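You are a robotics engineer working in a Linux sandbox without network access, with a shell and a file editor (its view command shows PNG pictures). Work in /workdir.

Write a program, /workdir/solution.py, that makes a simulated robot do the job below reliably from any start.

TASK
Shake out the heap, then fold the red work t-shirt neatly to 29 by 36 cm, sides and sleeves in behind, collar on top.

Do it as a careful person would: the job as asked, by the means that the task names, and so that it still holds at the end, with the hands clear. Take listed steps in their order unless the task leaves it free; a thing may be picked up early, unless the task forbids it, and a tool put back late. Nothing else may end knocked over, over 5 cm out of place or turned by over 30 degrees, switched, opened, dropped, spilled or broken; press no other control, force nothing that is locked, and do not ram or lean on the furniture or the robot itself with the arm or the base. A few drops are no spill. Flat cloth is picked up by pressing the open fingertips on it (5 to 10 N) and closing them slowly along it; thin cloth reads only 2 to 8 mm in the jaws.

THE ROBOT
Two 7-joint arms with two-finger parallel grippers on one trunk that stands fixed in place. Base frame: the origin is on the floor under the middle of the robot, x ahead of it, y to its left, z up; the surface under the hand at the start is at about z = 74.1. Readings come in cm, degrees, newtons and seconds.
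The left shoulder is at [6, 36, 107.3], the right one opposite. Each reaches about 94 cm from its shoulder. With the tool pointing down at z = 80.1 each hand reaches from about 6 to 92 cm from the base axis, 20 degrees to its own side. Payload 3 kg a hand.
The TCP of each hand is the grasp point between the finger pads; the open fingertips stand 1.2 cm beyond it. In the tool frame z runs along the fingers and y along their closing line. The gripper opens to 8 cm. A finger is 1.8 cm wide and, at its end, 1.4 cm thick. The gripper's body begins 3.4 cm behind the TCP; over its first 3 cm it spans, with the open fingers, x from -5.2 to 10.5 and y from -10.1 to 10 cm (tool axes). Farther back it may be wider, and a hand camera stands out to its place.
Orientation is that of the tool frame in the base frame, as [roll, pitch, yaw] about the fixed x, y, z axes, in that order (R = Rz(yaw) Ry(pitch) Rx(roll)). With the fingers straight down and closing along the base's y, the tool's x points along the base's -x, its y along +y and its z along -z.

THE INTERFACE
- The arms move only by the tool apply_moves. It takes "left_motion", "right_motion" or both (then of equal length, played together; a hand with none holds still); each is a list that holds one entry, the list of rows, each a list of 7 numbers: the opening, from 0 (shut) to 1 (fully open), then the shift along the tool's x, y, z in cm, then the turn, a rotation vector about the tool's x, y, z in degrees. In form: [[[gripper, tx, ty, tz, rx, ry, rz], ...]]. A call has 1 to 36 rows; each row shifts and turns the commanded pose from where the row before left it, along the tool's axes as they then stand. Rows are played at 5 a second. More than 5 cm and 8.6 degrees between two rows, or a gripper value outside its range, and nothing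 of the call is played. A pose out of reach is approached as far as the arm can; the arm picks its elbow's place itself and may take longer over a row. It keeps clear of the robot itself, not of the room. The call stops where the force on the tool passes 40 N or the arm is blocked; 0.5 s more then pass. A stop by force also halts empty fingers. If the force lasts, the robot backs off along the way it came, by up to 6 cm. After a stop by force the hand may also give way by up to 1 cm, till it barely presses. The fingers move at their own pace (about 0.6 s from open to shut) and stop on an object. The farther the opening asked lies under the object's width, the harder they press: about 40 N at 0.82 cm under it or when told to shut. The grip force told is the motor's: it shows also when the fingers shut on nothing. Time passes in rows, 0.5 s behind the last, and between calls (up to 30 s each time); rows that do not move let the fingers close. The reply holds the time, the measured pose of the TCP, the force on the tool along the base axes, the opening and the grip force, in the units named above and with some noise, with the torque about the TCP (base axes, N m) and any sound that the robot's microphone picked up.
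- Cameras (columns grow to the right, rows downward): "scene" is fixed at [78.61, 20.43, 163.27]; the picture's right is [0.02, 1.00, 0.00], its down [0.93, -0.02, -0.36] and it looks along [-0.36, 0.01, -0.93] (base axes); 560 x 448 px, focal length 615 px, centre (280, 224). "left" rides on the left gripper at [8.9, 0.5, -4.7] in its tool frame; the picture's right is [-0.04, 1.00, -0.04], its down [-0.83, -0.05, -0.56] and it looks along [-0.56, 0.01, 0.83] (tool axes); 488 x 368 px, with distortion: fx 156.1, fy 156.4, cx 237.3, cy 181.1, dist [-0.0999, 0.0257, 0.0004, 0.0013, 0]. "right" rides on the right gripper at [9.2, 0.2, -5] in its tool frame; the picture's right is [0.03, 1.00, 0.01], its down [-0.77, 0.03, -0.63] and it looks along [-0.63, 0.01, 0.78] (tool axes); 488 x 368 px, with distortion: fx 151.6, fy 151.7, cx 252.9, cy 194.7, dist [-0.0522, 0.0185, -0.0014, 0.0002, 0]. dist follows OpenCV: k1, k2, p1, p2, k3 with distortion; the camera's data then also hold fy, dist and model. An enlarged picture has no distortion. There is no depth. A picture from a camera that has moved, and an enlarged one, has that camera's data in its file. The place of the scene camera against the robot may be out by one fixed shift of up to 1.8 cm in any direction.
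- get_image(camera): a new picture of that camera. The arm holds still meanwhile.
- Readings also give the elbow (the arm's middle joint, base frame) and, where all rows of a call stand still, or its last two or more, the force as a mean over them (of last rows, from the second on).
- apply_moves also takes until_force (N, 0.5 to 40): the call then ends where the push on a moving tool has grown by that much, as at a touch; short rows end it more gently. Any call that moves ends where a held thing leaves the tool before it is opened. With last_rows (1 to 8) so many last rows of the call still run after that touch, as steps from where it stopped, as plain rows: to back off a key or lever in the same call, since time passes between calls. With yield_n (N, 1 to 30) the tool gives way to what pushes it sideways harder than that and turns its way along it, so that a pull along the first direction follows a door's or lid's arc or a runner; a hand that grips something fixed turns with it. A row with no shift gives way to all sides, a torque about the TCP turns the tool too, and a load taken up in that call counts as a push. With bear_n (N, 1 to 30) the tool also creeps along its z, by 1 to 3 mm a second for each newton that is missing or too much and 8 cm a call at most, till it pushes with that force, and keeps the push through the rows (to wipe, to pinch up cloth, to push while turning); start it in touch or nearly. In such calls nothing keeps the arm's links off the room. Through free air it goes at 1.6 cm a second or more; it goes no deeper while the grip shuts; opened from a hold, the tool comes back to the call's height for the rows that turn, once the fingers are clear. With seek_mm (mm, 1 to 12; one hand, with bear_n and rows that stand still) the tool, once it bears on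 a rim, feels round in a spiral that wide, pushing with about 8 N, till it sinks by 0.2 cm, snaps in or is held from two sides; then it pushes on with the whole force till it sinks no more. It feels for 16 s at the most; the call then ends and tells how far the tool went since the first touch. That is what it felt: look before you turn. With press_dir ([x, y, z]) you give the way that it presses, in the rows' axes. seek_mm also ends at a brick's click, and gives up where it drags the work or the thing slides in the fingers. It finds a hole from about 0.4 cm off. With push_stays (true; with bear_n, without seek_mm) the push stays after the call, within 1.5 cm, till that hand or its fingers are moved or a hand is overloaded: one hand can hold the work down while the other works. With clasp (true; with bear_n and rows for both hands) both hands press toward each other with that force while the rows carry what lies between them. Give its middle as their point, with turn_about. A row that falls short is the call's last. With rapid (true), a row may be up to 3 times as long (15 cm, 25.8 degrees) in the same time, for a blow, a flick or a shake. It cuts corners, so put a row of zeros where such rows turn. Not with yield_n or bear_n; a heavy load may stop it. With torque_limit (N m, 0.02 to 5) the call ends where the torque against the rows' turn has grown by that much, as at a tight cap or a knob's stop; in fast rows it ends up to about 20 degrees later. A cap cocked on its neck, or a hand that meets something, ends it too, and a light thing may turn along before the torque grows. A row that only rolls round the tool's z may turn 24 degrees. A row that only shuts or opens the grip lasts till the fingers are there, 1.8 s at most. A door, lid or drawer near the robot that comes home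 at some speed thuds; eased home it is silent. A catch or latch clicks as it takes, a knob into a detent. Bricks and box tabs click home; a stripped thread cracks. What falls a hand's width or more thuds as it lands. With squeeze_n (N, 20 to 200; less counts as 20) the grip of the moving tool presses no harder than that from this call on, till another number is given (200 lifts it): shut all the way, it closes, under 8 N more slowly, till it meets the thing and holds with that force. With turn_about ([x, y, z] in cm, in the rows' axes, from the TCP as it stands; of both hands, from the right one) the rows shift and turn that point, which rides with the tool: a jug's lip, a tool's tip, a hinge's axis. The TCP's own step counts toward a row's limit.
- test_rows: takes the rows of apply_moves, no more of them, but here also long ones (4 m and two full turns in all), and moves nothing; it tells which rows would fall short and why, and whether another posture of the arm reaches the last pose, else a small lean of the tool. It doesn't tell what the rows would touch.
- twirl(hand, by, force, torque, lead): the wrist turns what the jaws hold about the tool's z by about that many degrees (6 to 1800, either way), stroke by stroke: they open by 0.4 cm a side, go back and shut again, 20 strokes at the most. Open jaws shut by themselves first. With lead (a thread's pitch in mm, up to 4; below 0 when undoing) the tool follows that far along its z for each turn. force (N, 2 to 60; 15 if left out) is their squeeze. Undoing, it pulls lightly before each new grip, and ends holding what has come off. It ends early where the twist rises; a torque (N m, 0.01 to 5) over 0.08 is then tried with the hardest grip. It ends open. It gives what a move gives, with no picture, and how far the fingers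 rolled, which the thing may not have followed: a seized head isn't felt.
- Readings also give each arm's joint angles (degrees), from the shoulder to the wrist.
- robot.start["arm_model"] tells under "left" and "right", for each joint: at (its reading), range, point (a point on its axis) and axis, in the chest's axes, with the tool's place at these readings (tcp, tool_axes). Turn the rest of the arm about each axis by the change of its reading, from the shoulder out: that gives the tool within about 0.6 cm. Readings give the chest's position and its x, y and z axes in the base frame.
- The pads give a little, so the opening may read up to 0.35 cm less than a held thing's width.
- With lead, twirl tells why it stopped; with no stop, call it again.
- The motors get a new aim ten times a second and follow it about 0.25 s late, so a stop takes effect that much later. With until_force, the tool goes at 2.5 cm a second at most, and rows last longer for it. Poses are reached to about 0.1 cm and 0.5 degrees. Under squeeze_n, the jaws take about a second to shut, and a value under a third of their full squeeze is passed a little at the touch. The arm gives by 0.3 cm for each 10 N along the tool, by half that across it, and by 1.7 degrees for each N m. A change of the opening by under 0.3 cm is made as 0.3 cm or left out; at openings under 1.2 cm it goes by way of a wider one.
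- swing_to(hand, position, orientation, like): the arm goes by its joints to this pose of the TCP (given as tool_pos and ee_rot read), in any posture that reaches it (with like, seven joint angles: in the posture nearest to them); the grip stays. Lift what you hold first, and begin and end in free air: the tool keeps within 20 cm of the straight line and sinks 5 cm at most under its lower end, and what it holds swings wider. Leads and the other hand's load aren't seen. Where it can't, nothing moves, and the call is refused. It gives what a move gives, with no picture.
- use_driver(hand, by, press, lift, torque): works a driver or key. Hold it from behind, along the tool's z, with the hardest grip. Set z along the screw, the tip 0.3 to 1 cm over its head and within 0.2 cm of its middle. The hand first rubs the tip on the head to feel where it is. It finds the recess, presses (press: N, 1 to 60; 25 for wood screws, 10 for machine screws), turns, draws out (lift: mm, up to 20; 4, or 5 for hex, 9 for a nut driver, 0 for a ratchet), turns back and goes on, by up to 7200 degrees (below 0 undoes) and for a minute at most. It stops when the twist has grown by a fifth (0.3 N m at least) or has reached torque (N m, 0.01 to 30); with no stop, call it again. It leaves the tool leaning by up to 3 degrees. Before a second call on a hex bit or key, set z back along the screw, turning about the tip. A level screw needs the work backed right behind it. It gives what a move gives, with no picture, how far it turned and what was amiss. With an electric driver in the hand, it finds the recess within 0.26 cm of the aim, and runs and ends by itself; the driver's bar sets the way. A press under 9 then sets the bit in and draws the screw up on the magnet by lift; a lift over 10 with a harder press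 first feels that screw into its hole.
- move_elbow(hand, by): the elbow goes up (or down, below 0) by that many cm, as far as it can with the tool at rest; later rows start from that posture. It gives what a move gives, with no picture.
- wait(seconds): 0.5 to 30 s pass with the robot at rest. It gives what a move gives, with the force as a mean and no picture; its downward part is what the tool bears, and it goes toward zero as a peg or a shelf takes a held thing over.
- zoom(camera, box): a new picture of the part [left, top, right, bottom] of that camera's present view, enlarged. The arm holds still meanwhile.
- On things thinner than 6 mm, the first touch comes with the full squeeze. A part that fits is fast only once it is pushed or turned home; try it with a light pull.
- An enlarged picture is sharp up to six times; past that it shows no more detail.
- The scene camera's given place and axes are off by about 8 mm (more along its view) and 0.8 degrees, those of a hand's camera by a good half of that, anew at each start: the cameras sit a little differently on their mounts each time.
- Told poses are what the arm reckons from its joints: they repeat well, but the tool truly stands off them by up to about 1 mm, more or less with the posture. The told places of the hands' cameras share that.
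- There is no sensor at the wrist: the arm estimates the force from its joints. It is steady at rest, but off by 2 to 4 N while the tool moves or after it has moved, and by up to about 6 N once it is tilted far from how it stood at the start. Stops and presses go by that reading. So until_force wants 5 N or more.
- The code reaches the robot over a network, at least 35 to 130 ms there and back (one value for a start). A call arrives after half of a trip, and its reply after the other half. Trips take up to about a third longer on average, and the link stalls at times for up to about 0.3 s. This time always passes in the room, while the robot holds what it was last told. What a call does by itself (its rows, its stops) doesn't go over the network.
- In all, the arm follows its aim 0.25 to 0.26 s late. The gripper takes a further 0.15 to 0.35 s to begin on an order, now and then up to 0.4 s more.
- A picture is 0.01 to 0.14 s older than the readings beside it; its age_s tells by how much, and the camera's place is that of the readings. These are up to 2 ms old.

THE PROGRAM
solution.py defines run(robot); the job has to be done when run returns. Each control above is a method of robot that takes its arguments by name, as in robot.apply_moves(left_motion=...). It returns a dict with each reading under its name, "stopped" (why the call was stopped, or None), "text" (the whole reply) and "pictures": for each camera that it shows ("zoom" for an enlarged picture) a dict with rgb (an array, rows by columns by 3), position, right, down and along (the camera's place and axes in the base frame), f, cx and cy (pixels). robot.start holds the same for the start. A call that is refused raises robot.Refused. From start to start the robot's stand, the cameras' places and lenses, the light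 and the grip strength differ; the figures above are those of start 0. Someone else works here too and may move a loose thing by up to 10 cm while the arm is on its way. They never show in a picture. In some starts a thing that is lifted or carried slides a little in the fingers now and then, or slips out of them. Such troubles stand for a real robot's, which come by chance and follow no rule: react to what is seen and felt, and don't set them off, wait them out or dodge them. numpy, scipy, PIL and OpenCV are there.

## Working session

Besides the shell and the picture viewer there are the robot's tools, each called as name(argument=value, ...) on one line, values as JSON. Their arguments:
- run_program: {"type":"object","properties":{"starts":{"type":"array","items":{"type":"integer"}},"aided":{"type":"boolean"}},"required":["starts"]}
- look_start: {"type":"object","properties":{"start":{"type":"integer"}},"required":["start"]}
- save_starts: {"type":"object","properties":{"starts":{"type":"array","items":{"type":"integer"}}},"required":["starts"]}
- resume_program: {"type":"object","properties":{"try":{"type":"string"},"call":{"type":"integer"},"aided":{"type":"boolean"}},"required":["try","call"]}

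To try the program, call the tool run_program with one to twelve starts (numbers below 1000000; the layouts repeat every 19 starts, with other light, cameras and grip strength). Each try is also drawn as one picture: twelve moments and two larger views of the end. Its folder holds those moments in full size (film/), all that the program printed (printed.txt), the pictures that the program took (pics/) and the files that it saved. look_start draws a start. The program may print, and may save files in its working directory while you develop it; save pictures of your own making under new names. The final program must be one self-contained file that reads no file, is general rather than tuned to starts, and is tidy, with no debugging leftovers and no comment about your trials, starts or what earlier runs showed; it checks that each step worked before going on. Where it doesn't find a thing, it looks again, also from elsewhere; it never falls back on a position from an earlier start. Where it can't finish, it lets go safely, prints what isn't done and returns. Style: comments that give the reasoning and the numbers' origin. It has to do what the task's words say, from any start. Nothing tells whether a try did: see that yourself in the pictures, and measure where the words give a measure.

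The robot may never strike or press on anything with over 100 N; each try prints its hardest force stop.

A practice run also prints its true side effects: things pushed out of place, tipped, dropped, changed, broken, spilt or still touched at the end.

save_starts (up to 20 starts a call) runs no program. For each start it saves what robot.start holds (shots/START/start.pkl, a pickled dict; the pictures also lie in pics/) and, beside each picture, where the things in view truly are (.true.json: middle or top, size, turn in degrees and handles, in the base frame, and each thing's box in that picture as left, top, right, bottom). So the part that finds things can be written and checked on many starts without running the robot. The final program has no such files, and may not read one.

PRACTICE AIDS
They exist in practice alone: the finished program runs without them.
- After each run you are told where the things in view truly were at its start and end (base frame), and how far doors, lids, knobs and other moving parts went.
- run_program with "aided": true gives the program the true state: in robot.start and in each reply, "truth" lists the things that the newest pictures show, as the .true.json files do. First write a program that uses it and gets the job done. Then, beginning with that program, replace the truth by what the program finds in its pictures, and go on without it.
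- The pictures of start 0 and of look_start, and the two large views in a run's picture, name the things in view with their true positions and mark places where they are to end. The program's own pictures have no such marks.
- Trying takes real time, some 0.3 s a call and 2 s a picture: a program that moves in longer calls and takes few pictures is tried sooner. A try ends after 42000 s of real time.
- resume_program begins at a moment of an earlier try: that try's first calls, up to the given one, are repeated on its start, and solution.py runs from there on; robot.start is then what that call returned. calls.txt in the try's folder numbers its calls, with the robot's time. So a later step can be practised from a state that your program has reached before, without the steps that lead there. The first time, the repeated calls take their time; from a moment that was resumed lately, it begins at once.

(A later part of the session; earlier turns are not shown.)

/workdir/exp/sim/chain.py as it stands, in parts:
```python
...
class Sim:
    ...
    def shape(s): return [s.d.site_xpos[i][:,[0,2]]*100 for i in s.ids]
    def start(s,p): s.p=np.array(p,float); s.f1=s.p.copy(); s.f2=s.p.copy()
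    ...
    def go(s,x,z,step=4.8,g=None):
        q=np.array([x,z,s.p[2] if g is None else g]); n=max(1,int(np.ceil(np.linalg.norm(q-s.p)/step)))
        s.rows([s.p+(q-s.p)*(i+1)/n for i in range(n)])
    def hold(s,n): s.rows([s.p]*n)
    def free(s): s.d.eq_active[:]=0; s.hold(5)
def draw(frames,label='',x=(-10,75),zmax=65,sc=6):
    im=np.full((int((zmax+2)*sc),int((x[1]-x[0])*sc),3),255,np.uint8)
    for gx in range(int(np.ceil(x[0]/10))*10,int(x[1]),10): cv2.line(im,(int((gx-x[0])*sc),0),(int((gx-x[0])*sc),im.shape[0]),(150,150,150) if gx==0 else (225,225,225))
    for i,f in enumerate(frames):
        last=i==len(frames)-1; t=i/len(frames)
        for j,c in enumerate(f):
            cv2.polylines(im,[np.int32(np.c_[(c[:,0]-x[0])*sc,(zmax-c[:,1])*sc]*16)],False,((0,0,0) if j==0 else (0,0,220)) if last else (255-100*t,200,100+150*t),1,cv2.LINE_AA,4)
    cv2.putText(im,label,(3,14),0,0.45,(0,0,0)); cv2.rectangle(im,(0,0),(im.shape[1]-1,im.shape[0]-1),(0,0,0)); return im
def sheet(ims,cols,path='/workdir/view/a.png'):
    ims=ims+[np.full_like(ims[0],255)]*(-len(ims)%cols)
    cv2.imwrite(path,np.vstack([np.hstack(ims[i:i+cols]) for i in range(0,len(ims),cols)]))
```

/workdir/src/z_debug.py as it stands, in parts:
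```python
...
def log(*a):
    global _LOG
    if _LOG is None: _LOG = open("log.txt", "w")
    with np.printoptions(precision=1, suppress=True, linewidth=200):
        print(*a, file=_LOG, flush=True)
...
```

View /workdir/view/a.png

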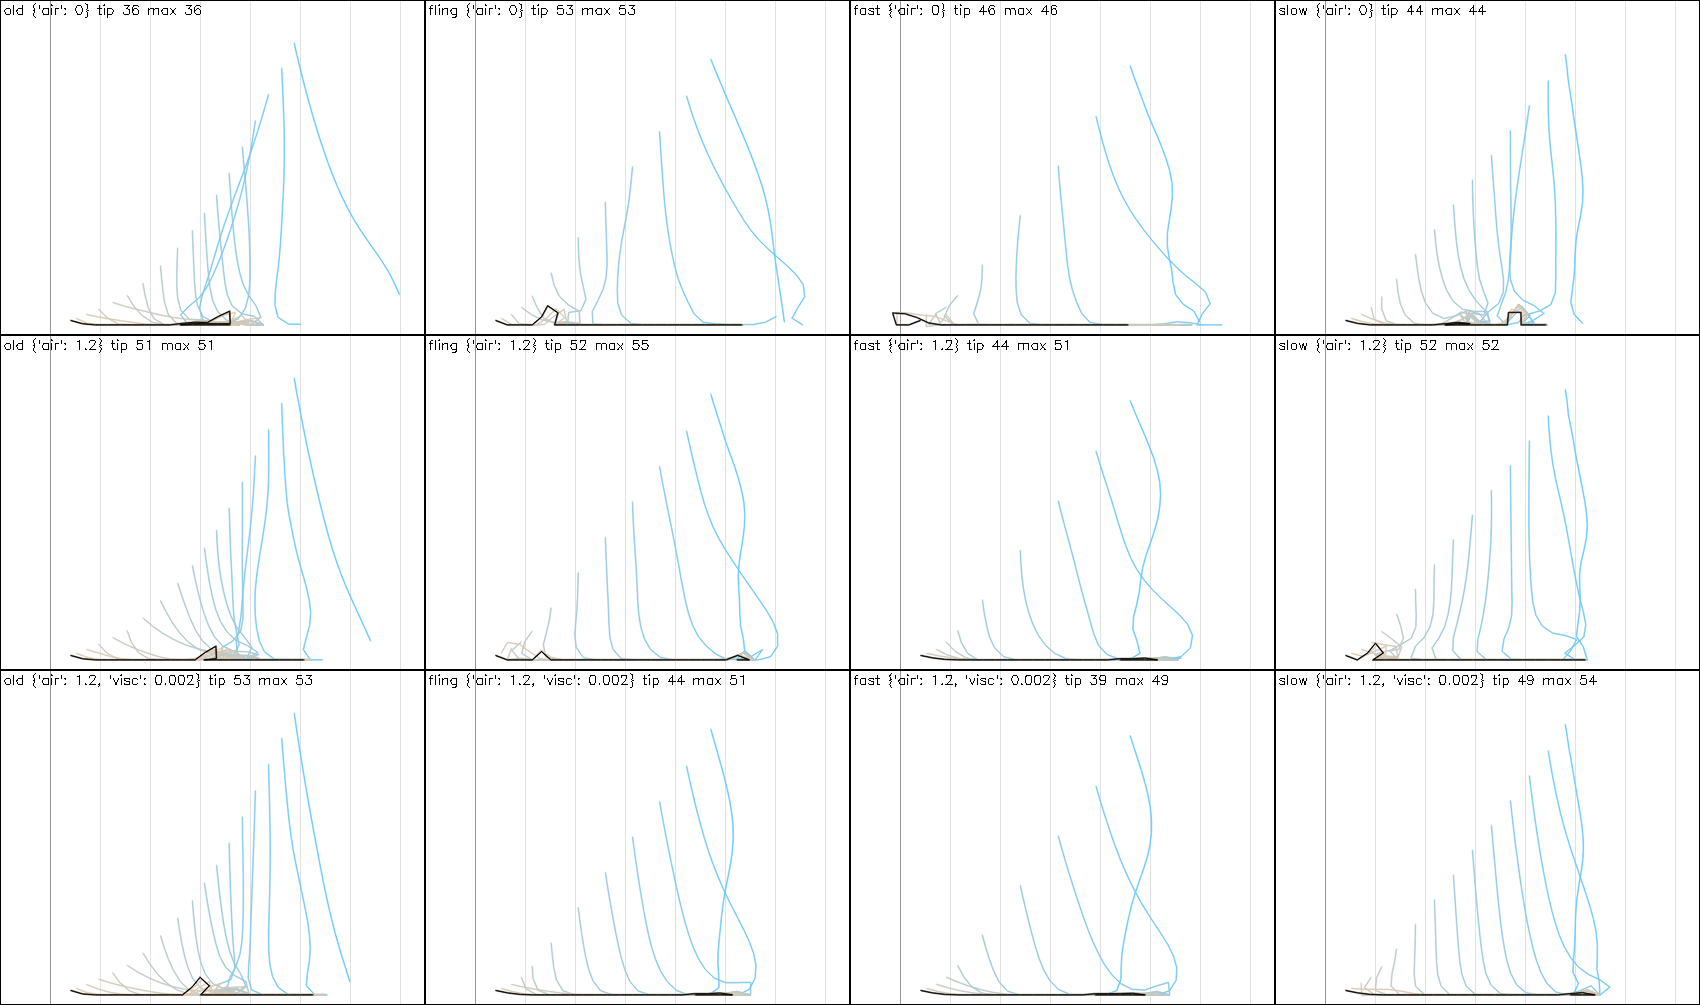

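```bash
cd /workdir/exp/sim && cat > lay2.py <<'EOF'
from chain import *
import time, pickle
from multiprocessing import Pool
ENV=[(dict(air=0,mu=0.8),54,55),(dict(air=1.2,mu=0.5),54,56),(dict(air=1.2,visc=0.002,mu=0.8),54,54),(dict(air=0.6,mu=0.8),60,55),(dict(air=0,visc=0.003,mu=0.5),58,56)]
def run(p,k,reach,L):
    v,top,a1,b1,a2,b2,v2=p
    s=Sim([(22,69,55)],[(0,0,'a')],ds=2.5,**k); s.d.qpos[2]=np.pi/2; s.start([22,69,0])
    top=top-(L-55)
    s.go(reach,top,v); s.frames=[]
    s.go(reach-a1,top-b1,99); s.go(reach-a1-a2,top-b1-b2,99)
    s.go(8,4,v2); s.go(4,1,3); s.hold(2); return s
def score(p):
    return [run(p,*e).shape()[0][-1,0] for e in ENV]
if __name__=='__main__':
    rng=np.random.default_rng(0); lo=np.array([4,56,0,0,0,0,5]); hi=np.array([14,66,8,12,10,12,13])
    res=[]; mu=(lo+hi)/2; sd=(hi-lo)/3
    with Pool(2) as P:
        for it in range(5):
            ps=np.clip(mu+sd*rng.standard_normal((60,7)),lo,hi); sc=np.array(P.map(score,ps))
            o=np.argsort(-(sc.mean(1)+sc.min(1)))[:10]; mu=ps[o].mean(0); sd=ps[o].std(0)+0.3
            print(it,np.round(mu,1),np.round(sd,1),np.round(sc[o[0]],1),np.round(ps[o[0]],1),flush=True)
    sheet([draw(run(p,*e).frames,str(e),sc=4) for p in (mu,ps[o[0]]) for e in ENV],5)
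EOF
time python lay2.py
```

```text
0 [ 8.6 61.5  4.2  5.5  3.   7.6  9.6] [2.3 2.9 2.5 3.5 3.1 1.9 2.9] [58.9 58.9 58.9 58.9 53.9] [ 5.3 64.8  3.   6.6  5.2 10.4  8.1]
1 [ 8.5 62.3  4.2  5.5  1.   6.9 10. ] [1.6 3.2 2.  3.3 1.2 2.1 2.6] [53.9 58.9 58.9 58.9 53.9] [ 5.8 61.   5.1  5.1  0.5  5.9 10.8]
2 [ 8.9 62.5  3.6  4.6  1.1  7.7  9.8] [1.6 2.8 2.  3.  1.  2.3 2.1] [54.4 58.9 58.9 58.9 58.9] [ 9.1 63.5  6.6  4.4  2.2 10.6 13. ]
3 [ 8.4 64.1  2.3  5.9  1.4  7.5  9.8] [2.  1.8 2.  1.4 1.2 3.1 1.9] [56.8 58.9 58.9 58.9 58.9] [ 6.3 65.3  4.6  6.4  1.3  8.2 11.8]
4 [ 8.2 63.9  2.1  5.8  1.2  7.3 11.1] [1.8 1.3 1.4 1.3 1.5 2.5 1.5] [55.3 58.9 58.9 58.9 58.9] [10.2 65.2  1.6  5.1  2.3  8.2 10.8]
real	4m8.151s
user	7m49.194s
sys	0m0.116s
```

View /workdir/view/a.png

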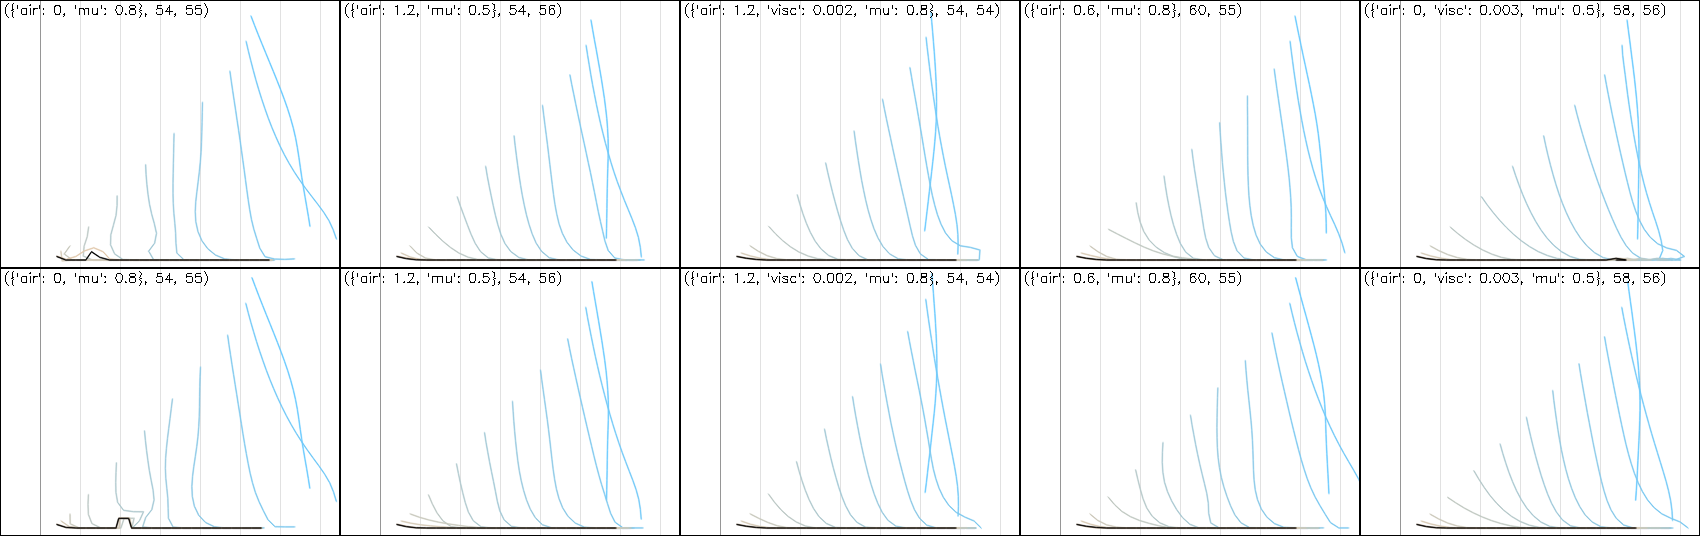

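```bash
cd /workdir/exp/sim && cat > tuck1.py <<'EOF'
from chain import *
def make(L,x1,x2,**k):
    ds=k.setdefault('ds',1.25); n=lambda x:int(round((x+L/2)/ds)); h=int(round(2.5/ds))
    s=Sim([(-L/2,0.12,L)],[(0,n(x1)-h,'a'),(0,n(x1)+h,'b'),(0,n(x2)-h,'a'),(0,n(x2)+h,'b')],**k); s.d.eq_active[:]=0; s.nodes=[n(x1),n(x2)]; s.h=h
    mujoco.mj_forward(s.m,s.d); return s
def pinch(s,i):
    c=s.shape()[0][s.nodes[i]]; s.start([c[0],c[1],5]); s.d.eq_active[2*i:2*i+2]=1
    b=s.m.body(f'b0_{s.nodes[i]}').id; s.d.xfrc_applied[b,2]=0.05
    s.go(c[0],c[1]+0.1,1.5,0.5); s.hold(1); s.b=b; s.frames=[]; return c[0]
def release(s):
    s.d.xfrc_applied[:]=0; s.free()
def old(s,x,sg):
    s.go(x-sg*1,4); s.go(x-sg*14,19); s.hold(3); s.go(x-sg*24,23,10); s.hold(2); s.frames=[]
    for h in (15.75,7.5): s.go(x-sg*(h+3),h-1,6)
    s.go(x-sg*4,3.2,4); s.go(x,1.7,3); s.hold(3)
def new(s,x,sg,top=22,out=20,pts=((17,17),(9,11),(3,5)),end=(0,1.7),v=3):
    s.go(x-sg*1,4); s.go(x-sg*(out-4),top); s.go(x-sg*out,top,2); s.hold(3); s.frames=[]
    for o,h in pts: s.go(x-sg*o,h,v)
    s.go(x-sg*end[0],end[1],3); s.hold(3)
def both(f,L,**k):
    s=make(L,13.1,-13.1,**k); ims=[]
    for i,sg in ((0,1),(1,-1)):
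        x=pinch(s,i); f(s,x,sg); release(s); c=s.shape()[0]
        ims.append(draw(s.frames,f'w {np.ptp(c[:,0]):.1f} [{c[:,0].min():.1f},{c[:,0].max():.1f}] top {c[:,1].max():.1f} tips {c[0,0]:.1f} {c[-1,0]:.1f}',x=(-25,25),zmax=27,sc=8))
    return ims
if __name__=='__main__':
    ims=[]
    for f in (old,new,lambda s,x,sg:new(s,x,sg,24,24,((19,18),(11,12),(4,6))),lambda s,x,sg:new(s,x,sg,22,18,((14,17),(7,12),(2,6)))):
        ims+=both(f,71.25)+both(f,46.25)
    sheet(ims,4)
EOF
time python tuck1.py
```

```text
real	1m9.763s
user	1m9.799s
sys	0m0.052s
```

View /workdir/view/a.png

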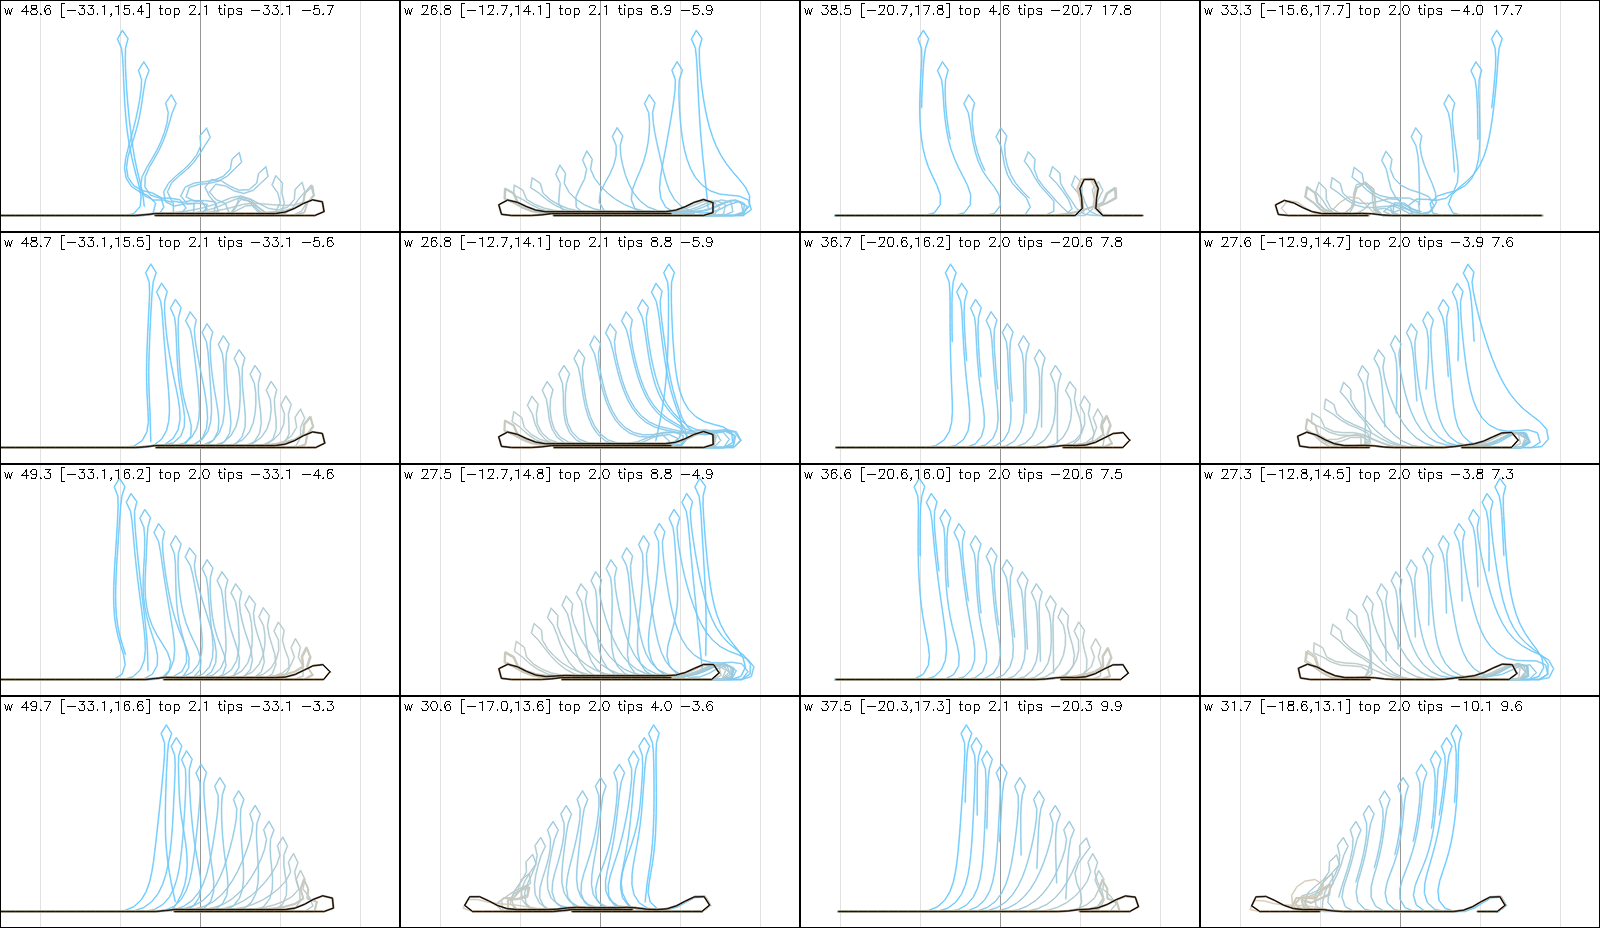

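```bash
cd /workdir && python - <<'EOF'
import glob,re,numpy as np,ast
for d in sorted(glob.glob('runs/011_*')):
    act=None;out=[];hem=[];ln=[];L=open(d+'/log.txt').read().split('\n')
    for i,l in enumerate(L):
        if l.startswith('ACT'): act=l.split()[1]
        if l.startswith('  TAUT'):
            blk=' '.join(L[i-5:i]); F=re.findall(r'F (\[.*?\]) gap (\S+)',blk)[-2:]
            out.append(f"{act[:3]} {l.split()[1]}>{l.split()[2]} (g {F[0][1]},{F[1][1]} Fy {ast.literal_eval(F[0][0])[1]},{ast.literal_eval(F[1][0])[1]})")
        if l.startswith('      T '):
            t=ast.literal_eval(l[8:]); c=np.array(t['c'])
            if t['top']<6: hem.append(np.linalg.norm(c[0]-c[1])); ln.append(np.linalg.norm((c[0]+c[1])/2-t['neck']))
    print(d[-7:],'hem %.1f len %.1f'%(max(hem),max(ln)),' | '.join(o for o in out if not o.startswith('str')))
EOF
cd exp/sim && cat > lay3.py <<'EOF'
from chain import *
ims=[]
for L,start,reach in ((35,17,36),(35,10,36),(45,22,50)):
  for k in [dict(air=0,mu=0.8),dict(air=1.2,mu=0.5),dict(air=1.2,visc=0.002,mu=0.8),dict(air=0.6,mu=0.8,lg=3.2),dict(air=0,visc=0.003,mu=0.5)]:
    s=Sim([(start,L+14,L)],[(0,0,'a')],ds=2.5,**k); s.d.qpos[2]=np.pi/2; s.start([start,L+14,0])
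    top=L+(8 if L>40 else 6); s.go(reach,top,9); s.frames=[]; s.go(reach-2,top-5.5,99); s.go(reach-3.5,top-13,99); s.go(4,4,10); s.go(0,1,3); s.hold(2)
    ims.append(draw(s.frames,f'{L} tip {s.shape()[0][-1,0]:.1f}',x=(-5,65),zmax=55,sc=4))
sheet(ims,5)
EOF
python lay3.py
```

```text
_start0 hem 47.7 len 51.0 
_start1 hem 43.3 len 64.7 spr 51.7>54.8 (g 0.33,0.48 Fy -6.4,2.9)
start10 hem 40.4 len 64.9 spr 53.1>57.3 (g 0.38,0.41 Fy -4.4,3.7) | spr 51.8>56.8 (g 0.43,0.43 Fy -3.5,0.9)
start12 hem 45.6 len 65.5 spr 52.7>57.4 (g 0.32,0.44 Fy -3.5,1.6) | spr 46.0>50.0 (g 0.4,0.42 Fy -3.5,4.4) | spr 54.2>58.6 (g 0.42,0.29 Fy -3.3,3.3) | hal 39.6>45.4 (g 0.36,0.32 Fy -2.4,2.7)
start14 hem 40.6 len 57.7 spr 50.4>56.7 (g 0.33,0.44 Fy -4.8,5.3)
start15 hem 43.8 len 60.5 spr 49.3>57.2 (g 0.38,0.23 Fy -1.8,2.6)
start16 hem 44.5 len 64.8 spr 50.6>56.3 (g 0.35,0.51 Fy -7.3,5.4)
_start2 hem 46.9 len 63.2 spr 49.5>55.5 (g 0.38,0.49 Fy -4.2,4.4) | spr 47.7>52.0 (g 0.46,0.38 Fy -3.1,1.5) | spr 52.4>57.2 (g 0.38,0.42 Fy -4.8,1.8) | hal 37.6>44.3 (g 0.34,0.65 Fy -4.2,3.3)
_start3 hem 44.6 len 66.6 spr 53.9>59.2 (g 0.38,0.35 Fy -4.4,3.5) | spr 50.7>62.0 (g 0.41,0.23 Fy -4.0,3.4) | hal 39.3>47.0 (g 0.38,0.38 Fy -2.6,1.5)
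_start6 hem 44.4 len 67.3 spr 51.9>56.5 (g 0.34,0.42 Fy -5.0,7.6) | spr 52.2>58.3 (g 0.57,0.39 Fy -4.9,5.6)
_start8 hem 45.3 len 63.7 spr 52.3>57.2 (g 0.36,0.53 Fy -4.8,6.9)
_start9 hem 47.1 len 63.3 spr 50.4>56.3 (g 0.38,0.38 Fy -3.4,6.4)
```

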